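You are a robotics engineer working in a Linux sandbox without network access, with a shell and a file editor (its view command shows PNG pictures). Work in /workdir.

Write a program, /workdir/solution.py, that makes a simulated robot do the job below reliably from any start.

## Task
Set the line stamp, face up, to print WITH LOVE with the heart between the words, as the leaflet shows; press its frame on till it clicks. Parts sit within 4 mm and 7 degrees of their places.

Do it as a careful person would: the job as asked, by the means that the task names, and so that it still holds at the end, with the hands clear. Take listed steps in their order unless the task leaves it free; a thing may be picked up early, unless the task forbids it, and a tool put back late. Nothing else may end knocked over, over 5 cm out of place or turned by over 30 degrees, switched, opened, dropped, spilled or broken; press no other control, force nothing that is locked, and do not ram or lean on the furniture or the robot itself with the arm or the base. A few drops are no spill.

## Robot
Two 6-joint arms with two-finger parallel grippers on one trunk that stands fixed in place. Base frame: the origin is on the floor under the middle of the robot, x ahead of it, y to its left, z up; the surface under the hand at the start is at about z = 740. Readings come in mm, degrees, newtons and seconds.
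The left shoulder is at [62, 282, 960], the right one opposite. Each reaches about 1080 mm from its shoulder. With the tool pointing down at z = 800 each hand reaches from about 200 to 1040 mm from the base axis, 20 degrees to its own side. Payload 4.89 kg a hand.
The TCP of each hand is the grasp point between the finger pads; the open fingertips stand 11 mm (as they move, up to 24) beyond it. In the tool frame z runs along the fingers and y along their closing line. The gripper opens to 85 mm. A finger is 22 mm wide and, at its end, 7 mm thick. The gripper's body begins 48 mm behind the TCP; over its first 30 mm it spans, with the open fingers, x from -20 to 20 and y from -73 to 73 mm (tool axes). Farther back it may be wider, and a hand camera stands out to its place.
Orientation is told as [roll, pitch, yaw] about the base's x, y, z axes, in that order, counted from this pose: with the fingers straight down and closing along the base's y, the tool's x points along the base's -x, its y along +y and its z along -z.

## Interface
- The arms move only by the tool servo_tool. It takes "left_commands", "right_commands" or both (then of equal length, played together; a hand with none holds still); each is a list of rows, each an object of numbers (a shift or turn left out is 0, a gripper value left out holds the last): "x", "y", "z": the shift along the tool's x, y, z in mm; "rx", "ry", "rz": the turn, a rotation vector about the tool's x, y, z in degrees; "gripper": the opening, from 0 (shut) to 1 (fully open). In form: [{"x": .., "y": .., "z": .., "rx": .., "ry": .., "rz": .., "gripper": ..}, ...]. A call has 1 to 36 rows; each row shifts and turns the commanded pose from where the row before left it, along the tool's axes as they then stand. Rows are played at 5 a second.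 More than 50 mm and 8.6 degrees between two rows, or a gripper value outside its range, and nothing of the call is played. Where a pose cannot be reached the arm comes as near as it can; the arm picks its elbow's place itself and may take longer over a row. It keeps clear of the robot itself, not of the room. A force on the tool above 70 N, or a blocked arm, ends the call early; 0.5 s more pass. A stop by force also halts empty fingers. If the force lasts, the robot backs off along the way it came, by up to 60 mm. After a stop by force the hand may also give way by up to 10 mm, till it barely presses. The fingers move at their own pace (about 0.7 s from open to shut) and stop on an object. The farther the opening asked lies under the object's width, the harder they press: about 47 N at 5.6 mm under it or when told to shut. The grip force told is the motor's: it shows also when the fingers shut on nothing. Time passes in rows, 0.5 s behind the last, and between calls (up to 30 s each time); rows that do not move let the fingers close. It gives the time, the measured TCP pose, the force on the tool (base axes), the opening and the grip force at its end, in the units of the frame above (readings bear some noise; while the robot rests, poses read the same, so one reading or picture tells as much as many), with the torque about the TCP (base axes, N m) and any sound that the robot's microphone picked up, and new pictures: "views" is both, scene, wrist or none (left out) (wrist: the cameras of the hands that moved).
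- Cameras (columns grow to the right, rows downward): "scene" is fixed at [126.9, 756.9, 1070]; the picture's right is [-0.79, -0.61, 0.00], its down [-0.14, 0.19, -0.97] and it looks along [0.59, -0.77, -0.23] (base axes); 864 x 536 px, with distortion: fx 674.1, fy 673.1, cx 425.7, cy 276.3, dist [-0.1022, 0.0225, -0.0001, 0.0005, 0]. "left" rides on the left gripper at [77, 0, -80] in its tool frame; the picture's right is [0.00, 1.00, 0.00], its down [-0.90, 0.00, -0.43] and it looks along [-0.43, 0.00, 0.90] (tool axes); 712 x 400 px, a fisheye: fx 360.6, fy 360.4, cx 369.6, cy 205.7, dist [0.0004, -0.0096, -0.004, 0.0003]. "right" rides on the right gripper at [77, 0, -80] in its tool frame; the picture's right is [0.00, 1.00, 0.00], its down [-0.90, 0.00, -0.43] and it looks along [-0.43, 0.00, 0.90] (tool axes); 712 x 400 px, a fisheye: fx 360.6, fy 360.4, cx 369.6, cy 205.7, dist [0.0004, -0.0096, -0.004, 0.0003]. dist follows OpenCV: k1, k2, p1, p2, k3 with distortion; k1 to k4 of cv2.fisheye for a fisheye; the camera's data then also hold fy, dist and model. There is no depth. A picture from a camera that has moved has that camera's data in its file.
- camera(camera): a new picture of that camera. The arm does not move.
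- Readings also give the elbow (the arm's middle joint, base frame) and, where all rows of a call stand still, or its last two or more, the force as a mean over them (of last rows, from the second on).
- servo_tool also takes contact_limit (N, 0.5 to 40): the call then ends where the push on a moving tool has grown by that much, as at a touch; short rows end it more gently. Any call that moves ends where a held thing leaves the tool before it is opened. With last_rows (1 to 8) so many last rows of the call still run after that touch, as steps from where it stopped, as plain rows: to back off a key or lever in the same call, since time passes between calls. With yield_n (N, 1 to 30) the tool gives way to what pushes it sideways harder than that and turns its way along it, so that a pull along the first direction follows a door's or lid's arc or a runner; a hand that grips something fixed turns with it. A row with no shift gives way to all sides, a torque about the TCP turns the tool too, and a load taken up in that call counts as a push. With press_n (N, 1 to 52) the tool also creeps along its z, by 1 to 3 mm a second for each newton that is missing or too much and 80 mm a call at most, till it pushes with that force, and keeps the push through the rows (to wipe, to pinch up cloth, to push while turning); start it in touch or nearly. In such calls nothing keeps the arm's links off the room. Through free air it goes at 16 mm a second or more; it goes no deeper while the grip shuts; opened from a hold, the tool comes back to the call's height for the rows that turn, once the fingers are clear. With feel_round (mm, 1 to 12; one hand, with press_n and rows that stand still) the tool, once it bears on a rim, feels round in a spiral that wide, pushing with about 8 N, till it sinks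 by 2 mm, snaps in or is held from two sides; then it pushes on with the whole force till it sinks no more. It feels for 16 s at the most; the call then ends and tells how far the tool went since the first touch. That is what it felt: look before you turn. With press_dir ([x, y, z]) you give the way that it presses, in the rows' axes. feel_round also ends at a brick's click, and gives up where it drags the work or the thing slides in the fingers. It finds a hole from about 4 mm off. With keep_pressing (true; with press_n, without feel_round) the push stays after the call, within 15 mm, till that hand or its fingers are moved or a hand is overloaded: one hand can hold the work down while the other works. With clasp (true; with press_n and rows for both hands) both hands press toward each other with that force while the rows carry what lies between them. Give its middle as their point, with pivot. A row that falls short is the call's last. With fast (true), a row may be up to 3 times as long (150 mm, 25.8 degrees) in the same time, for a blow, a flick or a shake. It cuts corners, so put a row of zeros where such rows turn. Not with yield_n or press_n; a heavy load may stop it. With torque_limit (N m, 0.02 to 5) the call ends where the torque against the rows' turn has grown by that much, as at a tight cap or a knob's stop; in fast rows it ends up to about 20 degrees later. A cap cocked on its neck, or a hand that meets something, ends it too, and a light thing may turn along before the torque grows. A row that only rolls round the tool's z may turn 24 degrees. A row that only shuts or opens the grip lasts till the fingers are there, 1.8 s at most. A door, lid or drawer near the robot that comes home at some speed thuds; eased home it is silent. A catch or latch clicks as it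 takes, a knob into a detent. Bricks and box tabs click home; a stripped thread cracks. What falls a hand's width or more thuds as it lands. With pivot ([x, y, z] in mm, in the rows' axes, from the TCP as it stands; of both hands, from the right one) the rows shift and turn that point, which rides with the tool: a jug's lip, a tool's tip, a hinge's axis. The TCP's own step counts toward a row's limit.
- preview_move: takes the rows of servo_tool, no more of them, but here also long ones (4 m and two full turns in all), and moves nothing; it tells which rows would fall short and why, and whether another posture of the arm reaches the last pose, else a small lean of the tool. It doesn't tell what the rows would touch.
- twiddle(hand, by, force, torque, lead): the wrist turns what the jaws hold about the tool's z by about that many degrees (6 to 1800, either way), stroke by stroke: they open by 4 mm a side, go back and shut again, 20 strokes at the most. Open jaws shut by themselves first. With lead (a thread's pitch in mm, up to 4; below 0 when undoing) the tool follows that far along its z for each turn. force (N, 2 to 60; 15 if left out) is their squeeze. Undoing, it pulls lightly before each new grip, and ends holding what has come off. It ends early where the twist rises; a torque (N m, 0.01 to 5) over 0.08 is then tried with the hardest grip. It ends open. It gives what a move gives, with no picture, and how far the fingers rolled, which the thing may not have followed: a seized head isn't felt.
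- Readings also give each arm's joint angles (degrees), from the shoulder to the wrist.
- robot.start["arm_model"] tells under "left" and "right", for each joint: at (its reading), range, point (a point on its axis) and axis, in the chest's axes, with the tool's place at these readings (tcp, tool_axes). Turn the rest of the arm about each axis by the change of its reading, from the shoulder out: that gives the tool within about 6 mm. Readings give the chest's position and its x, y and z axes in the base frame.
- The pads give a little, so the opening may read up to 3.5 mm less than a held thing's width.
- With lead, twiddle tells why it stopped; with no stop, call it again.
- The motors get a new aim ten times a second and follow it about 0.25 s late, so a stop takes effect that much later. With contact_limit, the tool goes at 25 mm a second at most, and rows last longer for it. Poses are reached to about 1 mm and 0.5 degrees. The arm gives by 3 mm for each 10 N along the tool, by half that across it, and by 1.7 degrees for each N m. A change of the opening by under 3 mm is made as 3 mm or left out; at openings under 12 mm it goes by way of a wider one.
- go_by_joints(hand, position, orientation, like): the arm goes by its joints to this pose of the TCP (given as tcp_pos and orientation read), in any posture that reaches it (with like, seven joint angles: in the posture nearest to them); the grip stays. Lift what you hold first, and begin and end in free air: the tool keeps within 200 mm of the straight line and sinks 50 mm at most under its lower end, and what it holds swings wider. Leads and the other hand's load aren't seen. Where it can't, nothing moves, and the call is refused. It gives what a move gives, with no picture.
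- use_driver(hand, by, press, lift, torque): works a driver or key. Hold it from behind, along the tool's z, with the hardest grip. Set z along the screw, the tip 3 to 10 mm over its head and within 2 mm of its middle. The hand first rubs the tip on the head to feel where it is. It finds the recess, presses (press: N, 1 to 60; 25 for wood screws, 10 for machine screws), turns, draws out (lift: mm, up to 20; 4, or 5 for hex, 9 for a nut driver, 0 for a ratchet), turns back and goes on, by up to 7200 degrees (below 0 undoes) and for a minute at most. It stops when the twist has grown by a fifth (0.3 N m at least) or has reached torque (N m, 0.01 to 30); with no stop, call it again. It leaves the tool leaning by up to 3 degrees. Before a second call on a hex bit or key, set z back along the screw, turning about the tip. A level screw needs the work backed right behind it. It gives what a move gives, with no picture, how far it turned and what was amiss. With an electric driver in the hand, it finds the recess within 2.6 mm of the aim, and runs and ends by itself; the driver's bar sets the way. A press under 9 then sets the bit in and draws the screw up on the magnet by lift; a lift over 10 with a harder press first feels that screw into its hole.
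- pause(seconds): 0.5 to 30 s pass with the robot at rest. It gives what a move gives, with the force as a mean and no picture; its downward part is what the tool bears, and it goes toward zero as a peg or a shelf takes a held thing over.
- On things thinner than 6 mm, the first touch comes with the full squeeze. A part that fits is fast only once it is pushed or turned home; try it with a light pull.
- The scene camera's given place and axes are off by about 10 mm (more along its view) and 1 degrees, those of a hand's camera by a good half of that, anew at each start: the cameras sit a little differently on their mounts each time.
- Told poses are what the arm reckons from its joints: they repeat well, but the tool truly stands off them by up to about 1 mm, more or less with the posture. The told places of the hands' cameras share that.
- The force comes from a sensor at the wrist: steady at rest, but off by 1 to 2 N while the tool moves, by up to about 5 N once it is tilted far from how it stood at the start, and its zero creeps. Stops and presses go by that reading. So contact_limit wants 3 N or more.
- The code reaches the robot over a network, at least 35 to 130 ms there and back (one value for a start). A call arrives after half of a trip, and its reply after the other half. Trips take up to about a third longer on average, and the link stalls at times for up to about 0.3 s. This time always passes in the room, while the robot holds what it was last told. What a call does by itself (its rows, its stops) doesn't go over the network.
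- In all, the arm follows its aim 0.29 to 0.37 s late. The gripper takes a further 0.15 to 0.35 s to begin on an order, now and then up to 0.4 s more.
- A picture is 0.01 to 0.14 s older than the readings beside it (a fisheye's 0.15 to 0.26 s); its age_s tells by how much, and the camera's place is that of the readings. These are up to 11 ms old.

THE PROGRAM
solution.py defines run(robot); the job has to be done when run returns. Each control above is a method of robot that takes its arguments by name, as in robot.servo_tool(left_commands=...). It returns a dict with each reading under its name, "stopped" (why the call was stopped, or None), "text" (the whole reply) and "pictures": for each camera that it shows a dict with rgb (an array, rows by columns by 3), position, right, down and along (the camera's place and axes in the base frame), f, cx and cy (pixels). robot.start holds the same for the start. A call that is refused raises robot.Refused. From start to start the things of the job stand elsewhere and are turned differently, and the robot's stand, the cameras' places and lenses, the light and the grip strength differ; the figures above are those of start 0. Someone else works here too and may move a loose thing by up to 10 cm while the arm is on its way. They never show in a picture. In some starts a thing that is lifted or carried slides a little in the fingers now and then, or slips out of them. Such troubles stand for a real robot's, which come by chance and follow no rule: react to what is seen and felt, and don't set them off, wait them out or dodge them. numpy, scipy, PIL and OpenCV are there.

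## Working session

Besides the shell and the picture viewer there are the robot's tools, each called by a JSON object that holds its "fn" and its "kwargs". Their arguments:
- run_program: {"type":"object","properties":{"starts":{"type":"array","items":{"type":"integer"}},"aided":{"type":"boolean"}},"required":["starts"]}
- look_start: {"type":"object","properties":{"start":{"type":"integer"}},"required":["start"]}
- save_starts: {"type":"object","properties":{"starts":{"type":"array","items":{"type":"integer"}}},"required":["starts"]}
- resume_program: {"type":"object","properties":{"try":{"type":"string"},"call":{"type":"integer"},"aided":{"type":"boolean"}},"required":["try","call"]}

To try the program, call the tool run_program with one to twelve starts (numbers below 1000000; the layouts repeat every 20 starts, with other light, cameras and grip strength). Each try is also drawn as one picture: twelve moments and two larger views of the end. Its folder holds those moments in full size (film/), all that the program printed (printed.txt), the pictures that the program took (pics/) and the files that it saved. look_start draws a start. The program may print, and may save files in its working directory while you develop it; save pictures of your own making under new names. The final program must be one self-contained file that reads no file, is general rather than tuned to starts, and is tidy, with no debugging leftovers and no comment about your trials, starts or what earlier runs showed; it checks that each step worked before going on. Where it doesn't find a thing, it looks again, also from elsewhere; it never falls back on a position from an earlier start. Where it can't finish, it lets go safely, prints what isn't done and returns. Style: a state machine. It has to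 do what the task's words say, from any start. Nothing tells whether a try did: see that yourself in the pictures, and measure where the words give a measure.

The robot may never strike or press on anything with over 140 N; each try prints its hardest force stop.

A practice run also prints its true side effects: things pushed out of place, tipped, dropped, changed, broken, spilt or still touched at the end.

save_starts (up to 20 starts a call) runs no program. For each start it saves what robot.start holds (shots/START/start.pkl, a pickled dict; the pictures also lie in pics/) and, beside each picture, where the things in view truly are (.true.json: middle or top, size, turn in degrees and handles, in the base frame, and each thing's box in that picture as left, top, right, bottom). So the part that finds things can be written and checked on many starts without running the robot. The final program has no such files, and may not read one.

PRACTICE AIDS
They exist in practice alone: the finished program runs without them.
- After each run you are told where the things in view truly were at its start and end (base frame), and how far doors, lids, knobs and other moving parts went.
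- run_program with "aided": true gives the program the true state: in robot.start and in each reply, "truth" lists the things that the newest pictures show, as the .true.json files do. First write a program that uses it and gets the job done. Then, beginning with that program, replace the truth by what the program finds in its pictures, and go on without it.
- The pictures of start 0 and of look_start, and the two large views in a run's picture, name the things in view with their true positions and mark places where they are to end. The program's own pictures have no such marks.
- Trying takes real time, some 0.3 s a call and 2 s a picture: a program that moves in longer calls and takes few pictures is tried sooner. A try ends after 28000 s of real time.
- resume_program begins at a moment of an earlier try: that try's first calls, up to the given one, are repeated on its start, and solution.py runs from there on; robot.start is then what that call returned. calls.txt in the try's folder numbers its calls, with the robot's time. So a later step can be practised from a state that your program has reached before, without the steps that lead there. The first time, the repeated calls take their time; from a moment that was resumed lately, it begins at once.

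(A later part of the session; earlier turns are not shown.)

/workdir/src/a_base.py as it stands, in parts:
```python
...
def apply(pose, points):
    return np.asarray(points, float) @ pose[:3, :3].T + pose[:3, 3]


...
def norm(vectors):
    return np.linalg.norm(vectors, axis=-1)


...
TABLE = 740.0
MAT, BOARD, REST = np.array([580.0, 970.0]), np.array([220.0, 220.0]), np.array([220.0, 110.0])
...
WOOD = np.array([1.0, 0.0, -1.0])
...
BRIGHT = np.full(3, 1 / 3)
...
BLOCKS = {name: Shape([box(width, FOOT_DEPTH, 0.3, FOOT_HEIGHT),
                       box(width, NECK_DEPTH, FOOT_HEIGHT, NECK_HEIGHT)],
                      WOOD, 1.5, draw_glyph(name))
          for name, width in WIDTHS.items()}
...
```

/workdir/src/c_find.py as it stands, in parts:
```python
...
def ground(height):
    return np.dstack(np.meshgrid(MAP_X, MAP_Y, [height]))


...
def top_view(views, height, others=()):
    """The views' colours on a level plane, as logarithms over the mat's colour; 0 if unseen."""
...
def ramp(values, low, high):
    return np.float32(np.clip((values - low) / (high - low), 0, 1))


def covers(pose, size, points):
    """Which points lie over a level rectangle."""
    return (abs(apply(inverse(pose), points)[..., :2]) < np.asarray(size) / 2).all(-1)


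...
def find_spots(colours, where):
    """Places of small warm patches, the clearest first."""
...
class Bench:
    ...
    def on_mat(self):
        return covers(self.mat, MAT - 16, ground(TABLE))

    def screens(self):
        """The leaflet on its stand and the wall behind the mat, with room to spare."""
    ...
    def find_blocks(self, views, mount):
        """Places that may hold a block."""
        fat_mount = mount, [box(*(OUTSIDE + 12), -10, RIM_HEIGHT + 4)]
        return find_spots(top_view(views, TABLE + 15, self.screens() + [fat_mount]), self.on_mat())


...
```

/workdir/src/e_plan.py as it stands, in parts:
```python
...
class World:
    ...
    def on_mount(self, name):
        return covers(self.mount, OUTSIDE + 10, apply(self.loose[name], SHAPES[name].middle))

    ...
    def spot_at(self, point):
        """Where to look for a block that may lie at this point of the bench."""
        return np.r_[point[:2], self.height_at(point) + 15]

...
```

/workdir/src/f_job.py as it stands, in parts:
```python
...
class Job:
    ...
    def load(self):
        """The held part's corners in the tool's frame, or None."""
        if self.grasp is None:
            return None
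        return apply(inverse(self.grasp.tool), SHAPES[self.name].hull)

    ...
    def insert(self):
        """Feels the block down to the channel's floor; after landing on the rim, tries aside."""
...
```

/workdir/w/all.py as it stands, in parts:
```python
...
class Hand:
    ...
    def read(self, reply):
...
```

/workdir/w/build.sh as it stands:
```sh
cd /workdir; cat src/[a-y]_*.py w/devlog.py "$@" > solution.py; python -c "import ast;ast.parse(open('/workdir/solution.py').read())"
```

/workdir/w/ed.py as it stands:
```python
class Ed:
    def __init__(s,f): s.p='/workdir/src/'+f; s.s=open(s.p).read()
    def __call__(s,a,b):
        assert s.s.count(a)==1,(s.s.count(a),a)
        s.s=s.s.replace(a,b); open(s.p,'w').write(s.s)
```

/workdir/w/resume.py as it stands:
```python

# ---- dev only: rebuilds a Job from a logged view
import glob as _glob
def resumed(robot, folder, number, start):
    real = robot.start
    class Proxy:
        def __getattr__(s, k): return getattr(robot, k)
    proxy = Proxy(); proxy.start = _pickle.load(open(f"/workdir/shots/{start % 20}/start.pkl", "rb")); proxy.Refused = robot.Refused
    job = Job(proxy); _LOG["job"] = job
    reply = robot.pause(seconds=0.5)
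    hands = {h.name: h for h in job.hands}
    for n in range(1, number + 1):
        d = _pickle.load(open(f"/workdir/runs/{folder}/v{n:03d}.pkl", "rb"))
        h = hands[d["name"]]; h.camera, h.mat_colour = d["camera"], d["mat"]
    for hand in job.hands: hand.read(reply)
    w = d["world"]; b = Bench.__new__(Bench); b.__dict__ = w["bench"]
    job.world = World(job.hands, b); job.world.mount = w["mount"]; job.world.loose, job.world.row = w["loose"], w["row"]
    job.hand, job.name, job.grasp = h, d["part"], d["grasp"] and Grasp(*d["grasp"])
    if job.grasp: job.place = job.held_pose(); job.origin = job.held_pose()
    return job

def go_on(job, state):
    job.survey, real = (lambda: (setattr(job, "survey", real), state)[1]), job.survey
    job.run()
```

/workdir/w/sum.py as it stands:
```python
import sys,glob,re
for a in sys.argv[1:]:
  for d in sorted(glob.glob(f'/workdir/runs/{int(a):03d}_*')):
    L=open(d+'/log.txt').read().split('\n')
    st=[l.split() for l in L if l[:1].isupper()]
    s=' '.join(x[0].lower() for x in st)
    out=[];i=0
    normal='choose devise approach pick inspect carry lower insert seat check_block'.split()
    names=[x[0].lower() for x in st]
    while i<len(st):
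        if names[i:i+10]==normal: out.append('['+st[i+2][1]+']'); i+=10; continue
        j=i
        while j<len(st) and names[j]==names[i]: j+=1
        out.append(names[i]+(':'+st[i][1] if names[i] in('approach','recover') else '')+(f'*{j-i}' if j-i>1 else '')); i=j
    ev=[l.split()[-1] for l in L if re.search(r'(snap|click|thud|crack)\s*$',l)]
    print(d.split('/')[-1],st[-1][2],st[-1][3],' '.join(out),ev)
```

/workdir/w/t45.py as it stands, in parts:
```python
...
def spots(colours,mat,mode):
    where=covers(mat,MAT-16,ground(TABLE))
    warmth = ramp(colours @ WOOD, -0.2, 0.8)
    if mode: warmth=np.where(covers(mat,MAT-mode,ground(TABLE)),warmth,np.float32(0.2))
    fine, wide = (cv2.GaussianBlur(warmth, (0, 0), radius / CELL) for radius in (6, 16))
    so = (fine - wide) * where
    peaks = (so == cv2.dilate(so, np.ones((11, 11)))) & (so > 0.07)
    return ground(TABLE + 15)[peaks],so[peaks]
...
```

```bash
cd /workdir && mkdir -p w/bak5 && cp src/* w/bak5/ && python - <<'E'
import sys; sys.path.insert(0,'w')
from ed import Ed
e=Ed('f_job.py')
e('''        """Finds the mount, the frame, and the spots where blocks not yet known may be."""
''','''        """Finds the mount, the frame, and the spots where blocks may be.

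        The spots of known blocks come last: another block may have fallen right beside one.
        """
''')
e('''        self.spots = list(world.bench.find_blocks(views, world.mount))
        for name in BLOCKS.keys() & world.loose:
            middle = apply(world.loose[name], BLOCKS[name].middle)
            unclaimed = [spot for spot in self.spots if norm(spot - middle) > 18]
            if len(unclaimed) == len(self.spots) and not world.on_mount(name):
                del world.loose[name]
            self.spots = unclaimed
        self.spots += [world.spot_at(apply(world.mount, (x, 0, 0))) for x in range(-75, 76, 50)]
''','''        self.spots = list(world.bench.find_blocks(views, world.mount))
        self.spots += [world.spot_at(apply(world.mount, (x, 0, 0))) for x in range(-75, 76, 50)]
        for name in BLOCKS.keys() & world.loose:
            middle = apply(world.loose[name], BLOCKS[name].middle)
            self.spots.sort(key=lambda spot: norm(spot - middle) < 18)
            if norm(self.spots[-1] - middle) >= 18 and not world.on_mount(name):
                del world.loose[name]
''')
e('''        """Reads the block at the next spot, if it plainly stands there."""
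        world = self.world
        if not self.missing() or len(self.doubts) >= len(self.missing()) or not self.spots:
''','''        """Reads the block at the next spot; the spot is in doubt if no missing one stands there."""
        world, missing = self.world, self.missing()
        if len(self.doubts) >= len(missing) or not self.spots:
''')
e('''            world.loose[name] = pose
        else:
            self.doubts.append((spot, view))
''','''            world.loose[name] = pose
        if self.missing() == missing:
            self.doubts.append((spot, view))
''')
E
cat w/t45.py; grep -n "GOOD\b.*=\|^POOR\|FAIR.*=" src/b_view.py
```

```text
exec(open('w/dev.py').read())
import os
F='w/spotcache.pkl'
if not os.path.exists(F):
    C=[]
    for d in sorted(glob.glob('runs/027_*')+glob.glob('runs/031_*')+glob.glob('runs/023_*')+glob.glob('runs/020_*')):
        run=d.split('/')[1]; w=runview(run,9).world; H={}
        cams={}
        for f in sorted(glob.glob(d+'/v*.pkl'))[8:]:
            x=pickle.load(open(f,'rb')); cams[x['name']]=(x['camera'],x['mat'])
        vs=[runview(run,n) for n in range(1,9)]
        for nm in('left','right'):
            own=[v for v in vs if v.hand.name==nm]
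            for v in own: v.hand=own[0].hand
            if nm in cams: own[0].hand.camera,own[0].hand.mat_colour=cams[nm]
            else: centre_camera(own); fit_camera(own,[],(4,3,2,2)); own[0].hand.mat_colour=mat_colour(own)
        fat=w.mount,[box(*(OUTSIDE+12),-10,RIM_HEIGHT+4)]
        T=np.array([t['centre'] for k,t in vs[-1].d['truth'].items() if 'type block' in k])
        C.append((run,np.float32(top_view(vs,TABLE+15,w.bench.screens()+[fat])),w.bench.mat,T))
    pickle.dump(C,open(F,'wb'))
C=pickle.load(open(F,'rb'))
def spots(colours,mat,mode):
    where=covers(mat,MAT-16,ground(TABLE))
    warmth = ramp(colours @ WOOD, -0.2, 0.8)
    if mode: warmth=np.where(covers(mat,MAT-mode,ground(TABLE)),warmth,np.float32(0.2))
    fine, wide = (cv2.GaussianBlur(warmth, (0, 0), radius / CELL) for radius in (6, 16))
    so = (fine - wide) * where
    peaks = (so == cv2.dilate(so, np.ones((11, 11)))) & (so > 0.07)
    return ground(TABLE + 15)[peaks],so[peaks]
for mode in (0,16,30,40):
    tv=[];fv=[];miss=0
    for run,col,mat,T in C:
        P,S=spots(col,mat,mode); D=norm(P[:,None,:2]-T[:,:2])
        miss+=(D.min(0)>13).sum(); tv+=list(S[D.min(1)<13]); fv+=[(round(float(s),2),apply(inverse(mat),p)[:2].round().tolist()) for s,p in zip(S[D.min(1)>=13],P[D.min(1)>=13])]
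    print(mode,'missed',miss,'true min',np.sort(tv)[:4],'false',len(fv),sorted(fv)[::-1][:7])
print('nearest to edge',min((MAT/2-abs(apply(inverse(mat),T)[:,:2])).min() for _,_,mat,T in C))
231:GOOD, FAIR, POOR = 0.55, 0.4, 0.3
```

```bash
cd /workdir && python - <<'E'
import sys; sys.path.insert(0,'w')
from ed import Ed
e=Ed('c_find.py')
e('''    warmth = ramp(colours @ WOOD, -0.2, 0.8)
''','''    warmth = np.where(where, ramp(colours @ WOOD, -0.2, 0.8), 0.2)
''')
e('''    def on_mat(self):
        return covers(self.mat, MAT - 16, ground(TABLE))
''','''    def on_mat(self, margin=8.0):
        return covers(self.mat, MAT - 2 * margin, ground(TABLE))
''')
e('''        return find_spots(top_view(views, TABLE + 15, self.screens() + [fat_mount]), self.on_mat())
''','''        colours = top_view(views, TABLE + 15, self.screens() + [fat_mount])
        return find_spots(colours, self.on_mat(15))
''')
e('''        bare = (1 - green) * covers(self.mat, MAT - 16, ground(TABLE))
        paper = bare * ramp(colours @ BRIGHT, -0.5, -0.2)
''','''        paper = (1 - green) * self.on_mat() * ramp(colours @ BRIGHT, -0.5, -0.2)
''')
E
cat > w/t46.py <<'E'
exec(open('w/dev.py').read())
C=pickle.load(open('w/spotcache.pkl','rb'))
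miss=0; n=0; worst=0
for run,col,mat,T in C:
    P=find_spots(col,covers(mat,MAT-30,ground(TABLE))); D=norm(P[:,None,:2]-T[:,:2])
    miss+=(D.min(0)>13).sum(); worst=max(worst,D.min(0).max())
    print(run,len(P),'rank of true',sorted(D.argmin(0).tolist()))
print(miss,worst)
E
python w/t46.py && sh w/build.sh
```

```text
020_start10 11 rank of true [0, 1, 2, 3, 4, 5, 6, 7, 8]
020_start11 12 rank of true [0, 1, 2, 3, 4, 5, 6, 7, 8]
020_start12 12 rank of true [0, 1, 2, 3, 4, 5, 6, 7, 8]
020_start13 10 rank of true [0, 1, 2, 3, 4, 5, 6, 7, 8]
020_start8 10 rank of true [0, 1, 2, 3, 4, 5, 6, 7, 8]
020_start9 10 rank of true [0, 1, 2, 3, 4, 5, 6, 7, 8]
023_start12 13 rank of true [0, 1, 2, 3, 4, 5, 6, 7, 8]
023_start14 10 rank of true [0, 1, 2, 3, 4, 5, 6, 7, 8]
023_start15 10 rank of true [0, 1, 2, 3, 4, 5, 6, 7, 8]
023_start16 9 rank of true [0, 1, 2, 3, 4, 5, 6, 7, 8]
027_start15 12 rank of true [0, 1, 2, 3, 4, 5, 6, 7, 8]
027_start17 10 rank of true [0, 1, 2, 3, 4, 5, 6, 7, 8]
027_start18 11 rank of true [0, 1, 2, 3, 4, 5, 6, 7, 8]
027_start19 10 rank of true [0, 1, 2, 3, 4, 5, 6, 7, 8]
027_start20 11 rank of true [0, 1, 2, 3, 4, 5, 6, 7, 8]
027_start21 11 rank of true [0, 1, 2, 3, 4, 5, 6, 7, 8]
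027_start22 10 rank of true [0, 1, 2, 3, 4, 5, 6, 7, 8]
027_start23 10 rank of true [0, 1, 2, 3, 4, 5, 6, 7, 8]
031_start24 12 rank of true [0, 1, 2, 3, 4, 5, 6, 7, 8]
031_start25 13 rank of true [0, 1, 2, 3, 4, 5, 6, 7, 8]
031_start26 11 rank of true [0, 1, 2, 3, 4, 5, 6, 7, 8]
031_start27 10 rank of true [0, 1, 2, 3, 4, 5, 6, 7, 8]
031_start28 9 rank of true [0, 1, 2, 3, 4, 5, 6, 7, 8]
031_start29 11 rank of true [0, 1, 2, 3, 4, 5, 6, 7, 8]
031_start30 11 rank of true [0, 1, 2, 3, 4, 5, 6, 7, 8]
031_start31 10 rank of true [0, 1, 2, 3, 4, 5, 6, 7, 8]
0 6.324555320336759
```

{"fn": "run_program", "kwargs": {"starts": [27], "aided": true}}

```text
start 27: the program ran to its end; ended at 717 s after 477 calls; force stops 0; side effects: none; picture: runs/032_start27/film.png
truly, at the start (base frame, mm): stamp mount middle [800.0, -170.0, 752.0], turned 70.0 degrees; letter w type block middle [692.0, 236.0, 758.0], turned 93.0 degrees; letter i type block middle [706.0, -45.0, 752.0], turned -161.0 degrees; letter t type block middle [647.0, 296.0, 758.0], turned -45.0 degrees; letter h type block middle [820.0, -1.0, 752.0], turned 131.0 degrees; heart type block middle [743.0, 51.0, 752.0], turned 26.0 degrees; letter l type block middle [793.0, 171.0, 758.0], turned 115.0 degrees; letter o type block middle [681.0, -161.0, 752.0], turned -136.0 degrees; letter v type block middle [681.0, 339.0, 752.0], turned 108.0 degrees; letter e type block middle [775.0, 252.0, 758.0], turned 18.0 degrees; stamp frame middle [738.0, -426.0, 757.0], turned -70.0 degrees; frame rest middle [738.0, -426.0, 746.0], turned -70.0 degrees; type board middle [745.0, 197.0, 743.0], turned -90.0 degrees
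truly, at the end (base frame, mm): stamp mount middle [803.0, -162.0, 752.0], turned 70.0 degrees; letter w type block middle [826.0, -100.0, 767.0], turned 70.0 degrees; letter i type block middle [820.0, -115.0, 767.0], turned -110.0 degrees; letter t type block middle [815.0, -129.0, 767.0], turned 70.0 degrees; letter h type block middle [809.0, -145.0, 767.0], turned -110.0 degrees; heart type block middle [802.0, -162.0, 767.0], turned 70.0 degrees; letter l type block middle [796.0, -178.0, 767.0], turned 70.0 degrees; letter o type block middle [791.0, -194.0, 767.0], turned -110.0 degrees; letter v type block middle [784.0, -211.0, 767.0], turned 70.0 degrees; letter e type block middle [779.0, -226.0, 767.0], turned 70.0 degrees; stamp frame middle [803.0, -162.0, 763.0], turned 70.0 degrees; front panel middle [683.0, -808.0, 779.0], turned 90.0 degrees; frame rest middle [738.0, -426.0, 746.0], turned -70.0 degrees
The stamp is set and its frame has clicked on.
```

```bash
cd /workdir && python w/sum.py 32 && grep -n -v "   mv " runs/032_start27/log.txt | awk '/RECOVER/{f=1} f' | head -70 | cut -c1-180
```

```text
032_start27 t=712 cpu=73 survey identify*10 puzzle choose devise approach:W pick inspect put_down identify*2 puzzle choose devise approach:W identify*2 puzzle*2 choose survey identify*2 puzzle [W] [I] choose devise approach:T pick inspect put_down identify*2 puzzle [T] [H] [heart] choose devise approach:L pick inspect put_down identify*2 puzzle [L] [O] choose devise approach:V pick inspect put_down identify*2 puzzle [V] choose devise approach:E pick inspect put_down identify*2 puzzle [E] choose check_row devise approach:frame pick inspect carry lower fit_frame press finish wind_up ['snap']
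```

View /workdir/runs/032_start27/film.png

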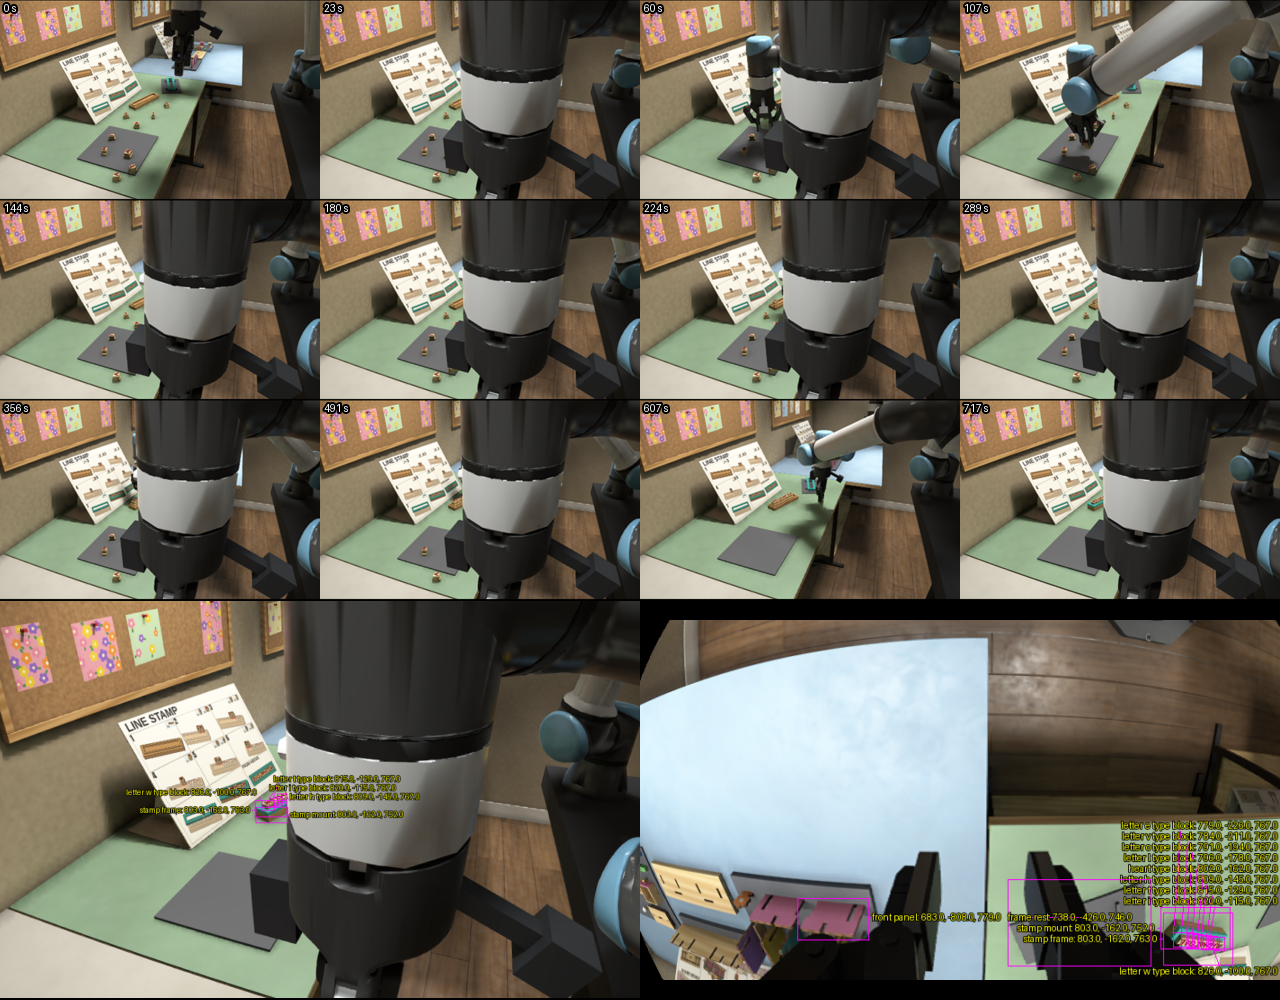

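```bash
cd /workdir && sed -n 243,262p runs/031_start27/calls.txt | cut -c1-160; sed -n 350,363p runs/031_start27/log.txt | cut -c1-200; cat w/fdrop.py | head -30
```

```text
243 371.3 s servo_tool
244 372.8 s servo_tool
245 373.6 s servo_tool
246 373.6 s camera
247 379.0 s servo_tool
248 380.6 s servo_tool
249 381.9 s servo_tool
250 383.2 s servo_tool
251 384.0 s servo_tool
252 384.0 s camera
253 391.8 s servo_tool
254 392.6 s servo_tool
255 392.7 s camera
256 394.8 s servo_tool
257 395.6 s servo_tool
258 395.6 s camera
259 397.7 s servo_tool
260 398.6 s servo_tool
261 398.6 s camera
262 400.7 s servo_tool
   mv l 0 [791.1 176.4 781.1] err  op 18.9 sq 24 F [-1.3 -0.1  0.7]   
   mv l 4 [790.7 176.6 823.3] err [-0.35  0.28 -0.2   0.   -0.   -0.  ] op 18.9 sq 24 F [-1.1  0.3  0.3]   
INSPECT L t=373 cpu=49
   view 52 left
   fit L 0.74/109 [793.  171.8 788.2 115.2   0. ] moved [-0.   -0.07  0.57 -0.    0.   -0.  ]
PUT_DOWN L t=374 cpu=49
   mv l 23 [ 595.8 -207.   814.1] err [ 0.75  0.29 -3.57  0.   -0.2   0.1 ] op 13.7 sq 0 F [-0.8  0.5  0.7]  stopped in row 23 (left hand): the held thing left the tool; the comma 
RECOVER L t=379 cpu=50
   mv l 0 [ 595.7 -207.1  814.3] err  op 29.6 sq 0 F [-1.1  0.   0.5]   
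   mv l 3 [ 595.6 -207.1  849. ] err [-0.08 -0.    0.3  -0.   -0.    0.  ] op 29.6 sq 0 F [-1.3 -0.3  0.1]   
IDENTIFY L t=382 cpu=50
   mv l 2 [ 652.9 -204.4  827.6] err [ 0.06  0.21 -0.14 -0.1  -0.1   0.1 ] op 29.6 sq 0 F [-1.3  0.5  0.6]   
   view 53 left
   read [] 


# ---- dev only: drops the frame again and again, near the rest and near the mount
_carry0 = Job.carry
_rng = np.random.default_rng(SEED)
_drops = [0]
def _carry1(self):
    if _drops[0] >= DROPS: return _carry0(self)
    w = self.world
    for _ in range(50):
        kind = (0, 2)[_drops[0] % 2]
        base = w.like(self.held_pose(), w.bench.rest if kind == 1 else w.mount)
        spread = (40, 40, 35) if kind < 2 else (15, 25, 8)
        pose = raised(base, 47) @ shift(_rng.uniform(-1, 1) * spread[0], _rng.uniform(-1, 1) * spread[1]) @ turn(z=_rng.uniform(-1, 1) * spread[2])
        if self.hand.reaches(pose @ self.grasp.tool) and w.route(self.hand, pose @ self.grasp.tool, 46, self.load()): break
    _drops[0] += 1; self.tries.clear(); self.tries["finding all parts"] = _drops[0] % 3
    self.travel(self.hand, pose @ self.grasp.tool)
    _log("DROP", kind, (inverse(base) @ pose)[:2, 3].round(), "x")
    self.hand.grip(56); self.hand.squeeze = 0
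    raise Setback
Job.carry = _carry1
_devise0 = Job.devise
def _devise1(self):
    t = _LOG["truth"].get("stamp frame"); P = self.world.loose["frame"]
    _log("   TRUE", t and (t["centre"], t["yaw"], t["tilt"]), "believed", apply(P, FRAME.middle).round(), round(heading(P[:3, 0])), round(slope(P[:3, 2])))
    r = _devise0(self); g = self.plan.grasp
    _log("   PLAN", self.plan.hand.name, g.width, g.tool[:3, 3].round(), round(slope(-g.tool[:3, 2])))
    return r
Job.devise = _devise1
def run(robot):
```

```bash
cd /workdir && cat > w/r27.py <<'E'


def run(robot):
    job = resumed(robot, "031_start27", 53, 27)
    go_on(job, job.choose)
E
sh w/build.sh w/resume.py w/r27.py
```

```text
(no output)
```

{"fn": "resume_program", "kwargs": {"try": "031_start27", "call": 252, "aided": true}}

```text
start 27: the program ran to its end; ended at 970 s after 340 calls; force stops 0; side effects: none; picture: runs/033_start27/film.png
truly, at the start (base frame, mm): stamp mount middle [800.0, -170.0, 752.0], turned 70.0 degrees; letter w type block middle [692.0, 236.0, 758.0], turned 93.0 degrees; letter i type block middle [706.0, -45.0, 752.0], turned -161.0 degrees; letter t type block middle [647.0, 296.0, 758.0], turned -45.0 degrees; letter h type block middle [820.0, -1.0, 752.0], turned 131.0 degrees; heart type block middle [743.0, 51.0, 752.0], turned 26.0 degrees; letter l type block middle [793.0, 171.0, 758.0], turned 115.0 degrees; letter o type block middle [681.0, -161.0, 752.0], turned -136.0 degrees; letter v type block middle [681.0, 339.0, 752.0], turned 108.0 degrees; letter e type block middle [775.0, 252.0, 758.0], turned 18.0 degrees; stamp frame middle [738.0, -426.0, 757.0], turned -70.0 degrees; frame rest middle [738.0, -426.0, 746.0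], turned -70.0 degrees; type board middle [745.0, 197.0, 743.0], turned -90.0 degrees
truly, at the end (base frame, mm): stamp mount middle [800.0, -162.0, 752.0], turned 69.0 degrees; letter w type block middle [823.0, -100.0, 767.0], turned 69.0 degrees; letter i type block middle [817.0, -116.0, 767.0], turned -111.0 degrees; letter t type block middle [812.0, -129.0, 767.0], turned 69.0 degrees; letter h type block middle [806.0, -145.0, 767.0], turned -111.0 degrees; heart type block middle [799.0, -162.0, 767.0], turned 69.0 degrees; letter l type block middle [793.0, -178.0, 767.0], turned 69.0 degrees; letter o type block middle [788.0, -194.0, 767.0], turned -111.0 degrees; letter v type block middle [781.0, -211.0, 767.0], turned 69.0 degrees; letter e type block middle [775.0, -226.0, 767.0], turned 70.0 degrees; stamp frame middle [800.0, -162.0, 763.0], turned 69.0 degrees; front panel middle [683.0, -808.0, 779.0], turned 90.0 degrees; frame rest middle [738.0, -426.0, 746.0], turned -70.0 degrees
The stamp is set and its frame has clicked on.
```

```bash
cd /workdir && python w/sum.py 33 && grep -v "   mv " runs/033_start27/log.txt | head -75 | cut -c1-190
```

```text
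033_start27 t=966 cpu=115 choose survey identify*3 puzzle*2 identify*2 puzzle*2 identify*2 puzzle*2 identify*2 puzzle*2 identify*2 puzzle*2 identify*2 puzzle*2 identify*2 puzzle*2 choose devise approach:L pick inspect put_down identify*2 puzzle choose devise approach:L pick inspect recover:L identify*2 puzzle*2 choose devise approach:L pick inspect put_down identify*2 puzzle choose devise approach:L pick inspect carry recover:L identify*2 puzzle*2 [L] [O] choose devise approach:V identify*2 puzzle*2 choose survey identify*2 puzzle choose devise approach:V pick inspect put_down identify*2 puzzle [V] choose devise approach:E pick inspect put_down identify*2 puzzle [E] choose check_row devise approach:frame pick inspect carry lower fit_frame press finish wind_up ['snap']
CHOOSE L t=0 cpu=1
SURVEY L t=0 cpu=1
   view 1 left
   view 2 left
   view 3 left
   view 4 left
   view 5 right
   view 6 right
   view 7 right
   view 8 right
   fit frame 0.83/2337 [ 737.  -426.8  753.   109.9    0. ] moved [ 0.78  0.21 -0.   -0.    0.   -1.06]
   fit frame 0.83/2342 [ 737.2 -426.9  752.6  109.9    0.9] moved [-0.15 -0.15 -0.36 -0.93  0.14 -0.01]
   fit mount 0.69/3564 [ 800.2 -165.6  740.    69.9    0. ] moved [ 0.35 -2.73  0.    0.   -0.    0.85]
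IDENTIFY L t=414 cpu=6
IDENTIFY L t=414 cpu=6
   view 9 right
   read [('L', 0.3, 8), ('L', 0.17, 8), ('E', 0.14, 26)] [ 783.8 -246.7  760.    68.6    8. ]
IDENTIFY L t=423 cpu=7
PUZZLE L t=423 cpu=7
   read [('L', 0.46, 160), ('L', 0.44, 83), ('L', 0.43, 160), ('L', 0.37, 97), ('L', 0.28, 172)] [ 782.2 -200.7  778.2  160.   159.7]
   view 10 right
   read [('L', 0.25, 4), ('L', 0.24, 34), ('L', 0.23, 31), ('L', 0.22, 96), ('L', 0.21, 10)] [ 792.6 -204.1  764.    70.     4. ]
PUZZLE L t=432 cpu=17
IDENTIFY L t=432 cpu=17
   view 11 right
   read [('L', 0.16, 9), ('V', 0.15, 0), ('E', 0.15, 0), ('L', 0.13, 0), ('E', 0.12, 11)] [ 801.5 -204.9  759.7  158.1    8.7]
IDENTIFY L t=445 cpu=18
PUZZLE L t=445 cpu=18
   read [('L', 0.34, 168), ('L', 0.32, 180), ('L', 0.32, 180), ('L', 0.32, 180), ('L', 0.13, 26)] [ 797.5 -218.4  785.7  159.5  168.2]
   view 12 right
   read [('L', 0.21, 46), ('L', 0.2, 46), ('L', 0.1, 41), ('L', 0.09, 180), ('L', 0.09, 169)] [ 812.9 -215.9  763.2  -21.9   45.6]
PUZZLE L t=456 cpu=28
IDENTIFY L t=456 cpu=28
   view 13 right
   read [] 
IDENTIFY L t=469 cpu=28
PUZZLE L t=469 cpu=28
   read [('L', -0.01, 80), ('L', -0.02, 79), ('L', -0.03, 90), ('L', -0.03, 90), ('L', -0.18, 82)] [ 811.4 -106.   798.4  -90.4   80. ]
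PUZZLE L t=469 cpu=31
IDENTIFY L t=469 cpu=31
   view 14 right
   read [('L', 0.16, 14), ('E', 0.09, 15), ('E', 0.07, 12), ('L', 0.01, 0)] [828.6 -91.7 776.7  71.4  14.5]
IDENTIFY L t=474 cpu=32
PUZZLE L t=474 cpu=32
   read [('L', 0.08, 155), ('L', 0.07, 98), ('L', 0.07, 115), ('L', 0.07, 114), ('L', 0.06, 164)] [ 876.9  -98.2  761.7 -101.7  155.3]
PUZZLE L t=474 cpu=35
IDENTIFY L t=474 cpu=35
   view 15 right
   read [('V', 0.86, 0), ('V', 0.55, 0), ('L', 0.41, 1), ('E', 0.4, 1), ('E', 0.39, 1)] [680.7 339.6 739.7 107.8   0. ]
IDENTIFY L t=483 cpu=36
PUZZLE L t=483 cpu=36
   read [('L', 0.21, 140), ('L', 0.2, 140), ('L', 0.2, 140), ('L', 0.2, 140), ('L', 0.12, 160)] [711.8 315.9 762.2 -89.9 140.3]
PUZZLE L t=483 cpu=39
IDENTIFY L t=483 cpu=39
   view 16 right
   read [('E', 0.9, 0), ('E', 0.79, 0)] [774.5 252.3 745.7  18.2   0. ]
IDENTIFY L t=490 cpu=41
PUZZLE L t=490 cpu=41
   read [('L', 0.04, 90), ('L', 0.04, 90), ('L', 0.02, 140), ('L', 0.02, 140), ('L', 0.02, 180)] [782.4 209.2 753.  172.8  90. ]
PUZZLE L t=490 cpu=44
IDENTIFY L t=490 cpu=44
   view 17 right
   read [('O', 0.72, 0), ('O', 0.72, 0), ('O', 0.72, 0), ('O', 0.71, 0), ('O', 0.52, 0)] [ 682.3 -160.7  739.7 -141.9    0. ]
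IDENTIFY L t=499 cpu=46
PUZZLE L t=499 cpu=46
   read [('L', 0.79, 92), ('L', 0.78, 92), ('L', 0.78, 75), ('L', 0.74, 90), ('L', 0.63, 90)] [ 670.7 -166.8  746.5  149.5   91.6]
   view 18 right
   read [('L', 0.69, 90), ('L', 0.69, 90), ('L', 0.69, 90), ('L', 0.69, 90), ('L', 0.57, 90)] [ 670.1 -166.4  747.   179.6   90. ]
PUZZLE L t=508 cpu=57
CHOOSE L t=508 cpu=57
DEVISE L t=508 cpu=57
APPROACH L t=508 cpu=58
   view 19 right
   fit L 0.75/137 [ 670.  -166.1  747.  -171.5   90. ] moved [-0.    0.33 -0.12 -0.07  0.   -0.  ]
PICK L t=524 cpu=58
```

```bash
cd /workdir && sh w/build.sh && df -h . | tail -1 && du -sh runs
```

```text
/dev/vda        252G  6.4G   75G   8% /
4.9G	runs
```

{"fn": "run_program", "kwargs": {"starts": [32,33,34,35,36,37], "aided": true}}

```text
start 32: the program ran to its end; ended at 935 s after 527 calls; force stops 0; side effects: none; picture: runs/034_start32/film.png
truly, at the start (base frame, mm): stamp mount middle [743.0, -31.0, 752.0], turned -179.0 degrees; letter w type block middle [756.0, 231.0, 758.0], turned -54.0 degrees; letter i type block middle [730.0, 31.0, 752.0], turned -61.0 degrees; letter t type block middle [773.0, 64.0, 752.0], turned 172.0 degrees; letter h type block middle [599.0, 318.0, 752.0], turned 129.0 degrees; heart type block middle [688.0, 46.0, 752.0], turned 9.0 degrees; letter l type block middle [802.0, 178.0, 758.0], turned 144.0 degrees; letter o type block middle [594.0, 208.0, 752.0], turned -79.0 degrees; letter v type block middle [588.0, 267.0, 752.0], turned -149.0 degrees; letter e type block middle [738.0, 287.0, 758.0], turned 19.0 degrees; stamp frame middle [695.0, -349.0, 757.0], turned -58.0 degrees; frame rest middle [695.0, -349.0, 746.0], turned -58.0 degrees; type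 board middle [745.0, 247.0, 743.0], turned -90.0 degrees
truly, at the end (base frame, mm): stamp mount middle [749.0, -31.0, 752.0], turned -179.0 degrees; letter w type block middle [815.0, -30.0, 767.0], turned 1.0 degrees; letter i type block middle [798.0, -31.0, 767.0], turned 1.0 degrees; letter t type block middle [784.0, -31.0, 767.0], turned 1.0 degrees; letter h type block middle [767.0, -31.0, 767.0], turned -179.0 degrees; heart type block middle [748.0, -31.0, 767.0], turned 1.0 degrees; letter l type block middle [731.0, -32.0, 767.0], turned 1.0 degrees; letter o type block middle [714.0, -32.0, 767.0], turned 1.0 degrees; letter v type block middle [696.0, -32.0, 767.0], turned 1.0 degrees; letter e type block middle [680.0, -33.0, 767.0], turned 1.0 degrees; stamp frame middle [749.0, -31.0, 763.0], turned 1.0 degrees; front panel middle [683.0, -758.0, 779.0], turned 90.0 degrees
The stamp is set and its frame has clicked on.

start 33: the program ran to its end; ended at 642 s after 395 calls; force stops 0; side effects: none; picture: runs/034_start33/film.png
truly, at the start (base frame, mm): stamp mount middle [703.0, -208.0, 752.0], turned 24.0 degrees; letter w type block middle [712.0, 164.0, 758.0], turned 35.0 degrees; letter i type block middle [850.0, 219.0, 752.0], turned 54.0 degrees; letter t type block middle [799.0, 267.0, 756.0], turned 15.0 degrees; letter h type block middle [727.0, -8.0, 752.0], turned 68.0 degrees; heart type block middle [607.0, 167.0, 758.0], turned -122.0 degrees; letter l type block middle [711.0, 97.0, 758.0], turned 11.0 degrees; letter o type block middle [543.0, -99.0, 752.0], turned -3.0 degrees; letter v type block middle [919.0, 139.0, 752.0], turned 104.0 degrees; letter e type block middle [695.0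, 215.0, 758.0], turned -90.0 degrees; stamp frame middle [735.0, -427.0, 757.0], turned -60.0 degrees; type board middle [695.0, 147.0, 743.0], turned -90.0 degrees; frame rest middle [735.0, -427.0, 746.0], turned -60.0 degrees; line stamp leaflet middle [959.0, -211.0, 873.0], turned -88.0 degrees
truly, at the end (base frame, mm): stamp mount middle [712.0, -204.0, 752.0], turned 24.0 degrees; letter w type block middle [772.0, -177.0, 767.0], turned 24.0 degrees; letter i type block middle [757.0, -184.0, 767.0], turned -156.0 degrees; letter t type block middle [744.0, -190.0, 767.0], turned 24.0 degrees; letter h type block middle [728.0, -197.0, 767.0], turned 24.0 degrees; heart type block middle [711.0, -205.0, 767.0], turned 24.0 degrees; letter l type block middle [695.0, -212.0, 767.0], turned 24.0 degrees; letter o type block middle [680.0, -219.0, 767.0], turned 24.0 degrees; letter v type block middle [664.0, -226.0, 767.0], turned 24.0 degrees; letter e type block middle [649.0, -232.0, 767.0], turned 24.0 degrees; stamp frame middle [712.0, -204.0, 763.0], turned 24.0 degrees; front panel middle [633.0, -858.0, 779.0], turned 90.0 degrees; end wall middle [725.0, -827.0, 783.0], turned -90.0 degrees; frame rest middle [735.0, -427.0, 746.0], turned -60.0 degrees
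The stamp is set and its frame has clicked on.

start 34: the program ran to its end; ended at 594 s after 390 calls; force stops 0; side effects: none; picture: runs/034_start34/film.png
truly, at the start (base frame, mm): stamp mount middle [677.0, -33.0, 752.0], turned -19.0 degrees; letter w type block middle [669.0, 238.0, 758.0], turned -54.0 degrees; letter i type block middle [773.0, 210.0, 746.0], turned -15.0 degrees; letter t type block middle [869.0, 304.0, 752.0], turned -152.0 degrees; letter h type block middle [865.0, 348.0, 752.0], turned -112.0 degrees; heart type block middle [596.0, -210.0, 752.0], turned 136.0 degrees; letter l type block middle [645.0, 179.0, 758.0], turned 90.0 degrees; letter o type block middle [548.0, 5.0, 752.0], turned -127.0 degrees; letter v type block middle [754.0, 66.0, 752.0], turned -83.0 degrees; letter e type block middle [627.0, 281.0, 758.0], turned -61.0 degrees; stamp frame middle [686.0, -368.0, 757.0], turned -92.0 degrees; type board middle [645.0, 247.0, 743.0], turned -90.0 degrees; frame rest middle [686.0, -368.0, 746.0], turned -92.0 degrees
truly, at the end (base frame, mm): stamp mount middle [685.0, -36.0, 752.0], turned -19.0 degrees; letter w type block middle [748.0, -57.0, 767.0], turned -19.0 degrees; letter i type block middle [732.0, -51.0, 767.0], turned 161.0 degrees; letter t type block middle [718.0, -47.0, 767.0], turned -19.0 degrees; letter h type block middle [702.0, -42.0, 767.0], turned 161.0 degrees; heart type block middle [684.0, -36.0, 767.0], turned -19.0 degrees; letter l type block middle [668.0, -30.0, 767.0], turned -19.0 degrees; letter o type block middle [652.0, -25.0, 767.0], turned 161.0 degrees; letter v type block middle [635.0, -19.0, 767.0], turned -19.0 degrees; letter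 e type block middle [620.0, -14.0, 767.0], turned -19.0 degrees; stamp frame middle [685.0, -36.0, 763.0], turned -19.0 degrees; front panel middle [583.0, -758.0, 779.0], turned 90.0 degrees; end wall middle [675.0, -727.0, 783.0], turned -90.0 degrees; pen divider middle [675.0, -771.0, 779.0], turned -90.0 degrees; panel rack middle [638.0, -837.0, 746.0], turned -90.0 degrees; frame rest middle [686.0, -368.0, 746.0], turned -92.0 degrees
The stamp is set and its frame has clicked on.

start 35: the program ran to its end; ended at 2439 s after 1075 calls; force stops 0; side effects: type o on the floor; picture: runs/034_start35/film.png
truly, at the start (base frame, mm): stamp mount middle [574.0, -77.0, 752.0], turned 64.0 degrees; letter w type block middle [566.0, 281.0, 758.0], turned 59.0 degrees; letter i type block middle [611.0, 173.0, 758.0], turned 148.0 degrees; letter t type block middle [760.0, 283.0, 752.0], turned -110.0 degrees; letter h type block middle [737.0, 168.0, 752.0], turned 67.0 degrees; heart type block middle [544.0, 107.0, 752.0], turned -68.0 degrees; letter l type block middle [610.0, 232.0, 758.0], turned -176.0 degrees; letter o type block middle [452.0, 380.0, 752.0], turned 0.0 degrees; letter v type block middle [844.0, 231.0, 752.0], turned -74.0 degrees; letter e type block middle [620.0, 289.0, 758.0], turned 8.0 degrees; stamp frame middle [594.0, -331.0, 757.0], turned -66.0 degrees; frame rest middle [594.0, -331.0, 746.0], turned -66.0 degrees; line stamp leaflet middle [813.0, -92.0, 873.0], turned -88.0 degrees; type board middle [591.0, 257.0, 743.0], turned -91.0 degrees
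truly, at the end (base frame, mm): stamp mount middle [577.0, -74.0, 752.0], turned 64.0 degrees; letter w type block middle [606.0, -15.0, 767.0], turned 64.0 degrees; letter i type block middle [599.0, -30.0, 767.0], turned -116.0 degrees; letter t type block middle [593.0, -43.0, 767.0], turned 64.0 degrees; letter h type block middle [585.0, -58.0, 767.0], turned -116.0 degrees; heart type block middle [577.0, -75.0, 767.0], turned 64.0 degrees; letter l type block middle [569.0, -90.0, 767.0], turned 64.0 degrees; letter o type block middle [-439.0, -576.0, 9.0], turned 28.0 degrees; letter v type block middle [844.0, 231.0, 752.0], turned -74.0 degrees; letter e type block middle [620.0, 289.0, 758.0], turned 8.0 degrees; stamp frame middle [594.0, -331.0, 757.0], turned -66.0 degrees; front panel middle [533.0, -758.0, 779.0], turned 90.0 degrees; end wall middle [625.0, -727.0, 783.0], turned -90.0 degrees; pen divider middle [625.0, -771.0, 779.0], turned -90.0 degrees; panel rack middle [588.0, -837.0, 746.0], turned -90.0 degrees; frame rest middle [594.0, -331.0, 746.0], turned -66.0 degrees
Not done (finding all parts: no success in 16 tries). Still to be set: O, V, E, frame.

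start 36: the program ran to its end; ended at 688 s after 403 calls; force stops 0; side effects: none; picture: runs/034_start36/film.png
truly, at the start (base frame, mm): stamp mount middle [727.0, -133.0, 752.0], turned 17.0 degrees; letter w type block middle [735.0, 91.0, 758.0], turned 7.0 degrees; letter i type block middle [583.0, 140.0, 752.0], turned 33.0 degrees; letter t type block middle [915.0, 87.0, 752.0], turned 58.0 degrees; letter h type block middle [792.0, 278.0, 749.0], turned 121.0 degrees; heart type block middle [791.0, -244.0, 752.0], turned 117.0 degrees; letter l type block middle [731.0, 206.0, 758.0], turned 77.0 degrees; letter o type block middle [624.0, 239.0, 755.0], turned 114.0 degrees; letter v type block middle [1012.0, 156.0, 752.0], turned 23.0 degrees; letter e type block middle [801.0, 179.0, 758.0], turned -102.0 degrees; stamp frame middle [737.0, -486.0, 757.0], turned -61.0 degrees; type board middle [745.0, 147.0, 743.0], turned -90.0 degrees; frame rest middle [737.0, -486.0, 746.0], turned -61.0 degrees; line stamp leaflet middle [986.0, -198.0, 873.0], turned -90.0 degrees
truly, at the end (base frame, mm): stamp mount middle [732.0, -128.0, 752.0], turned 16.0 degrees; letter w type block middle [795.0, -110.0, 767.0], turned 16.0 degrees; letter i type block middle [779.0, -115.0, 767.0], turned 16.0 degrees; letter t type block middle [765.0, -118.0, 767.0], turned 16.0 degrees; letter h type block middle [749.0, -123.0, 767.0], turned 16.0 degrees; heart type block middle [730.0, -128.0, 767.0], turned 16.0 degrees; letter l type block middle [714.0, -133.0, 767.0], turned 16.0 degrees; letter o type block middle [698.0, -138.0, 767.0], turned -164.0 degrees; letter v type block middle [681.0, -143.0, 767.0], turned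 16.0 degrees; letter e type block middle [666.0, -147.0, 767.0], turned 16.0 degrees; stamp frame middle [732.0, -128.0, 763.0], turned 16.0 degrees; frame rest middle [737.0, -486.0, 746.0], turned -61.0 degrees; front panel middle [683.0, -858.0, 779.0], turned 90.0 degrees
The stamp is set and its frame has clicked on.

start 37: the program ran to its end; ended at 579 s after 370 calls; force stops 0; side effects: none; picture: runs/034_start37/film.png
truly, at the start (base frame, mm): stamp mount middle [719.0, -79.0, 752.0], turned -93.0 degrees; letter w type block middle [691.0, 172.0, 758.0], turned -171.0 degrees; letter i type block middle [715.0, 54.0, 752.0], turned -47.0 degrees; letter t type block middle [837.0, 235.0, 752.0], turned -16.0 degrees; letter h type block middle [839.0, 159.0, 752.0], turned 80.0 degrees; heart type block middle [817.0, 48.0, 752.0], turned 16.0 degrees; letter l type block middle [733.0, 209.0, 758.0], turned -91.0 degrees; letter o type block middle [612.0, 95.0, 758.0], turned 80.0 degrees; letter v type block middle [796.0, -156.0, 752.0], turned -49.0 degrees; letter e type block middle [641.0, 255.0, 758.0], turned -2.0 degrees; stamp frame middle [703.0, -447.0, 757.0], turned -94.0 degrees; type board middle [693.0, 199.0, 743.0], turned -91.0 degrees
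truly, at the end (base frame, mm): stamp mount middle [717.0, -74.0, 752.0], turned -94.0 degrees; letter w type block middle [722.0, -8.0, 767.0], turned 86.0 degrees; letter i type block middle [721.0, -25.0, 767.0], turned 86.0 degrees; letter t type block middle [720.0, -39.0, 767.0], turned 86.0 degrees; letter h type block middle [719.0, -56.0, 767.0], turned 86.0 degrees; heart type block middle [717.0, -75.0, 767.0], turned 86.0 degrees; letter l type block middle [716.0, -92.0, 767.0], turned 86.0 degrees; letter o type block middle [715.0, -108.0, 767.0], turned -94.0 degrees; letter v type block middle [713.0, -126.0, 767.0], turned 86.0 degrees; letter e type block middle [712.0, -143.0, 767.0], turned 86.0 degrees; stamp frame middle [717.0, -74.0, 763.0], turned 86.0 degrees; front panel middle [633.0, -808.0, 779.0], turned 90.0 degrees; end wall middle [725.0, -777.0, 783.0], turned -90.0 degrees; frame rest middle [703.0, -447.0, 746.0], turned -94.0 degrees; pen divider middle [725.0, -821.0, 779.0], turned -90.0 degrees
The stamp is set and its frame has clicked on.
```

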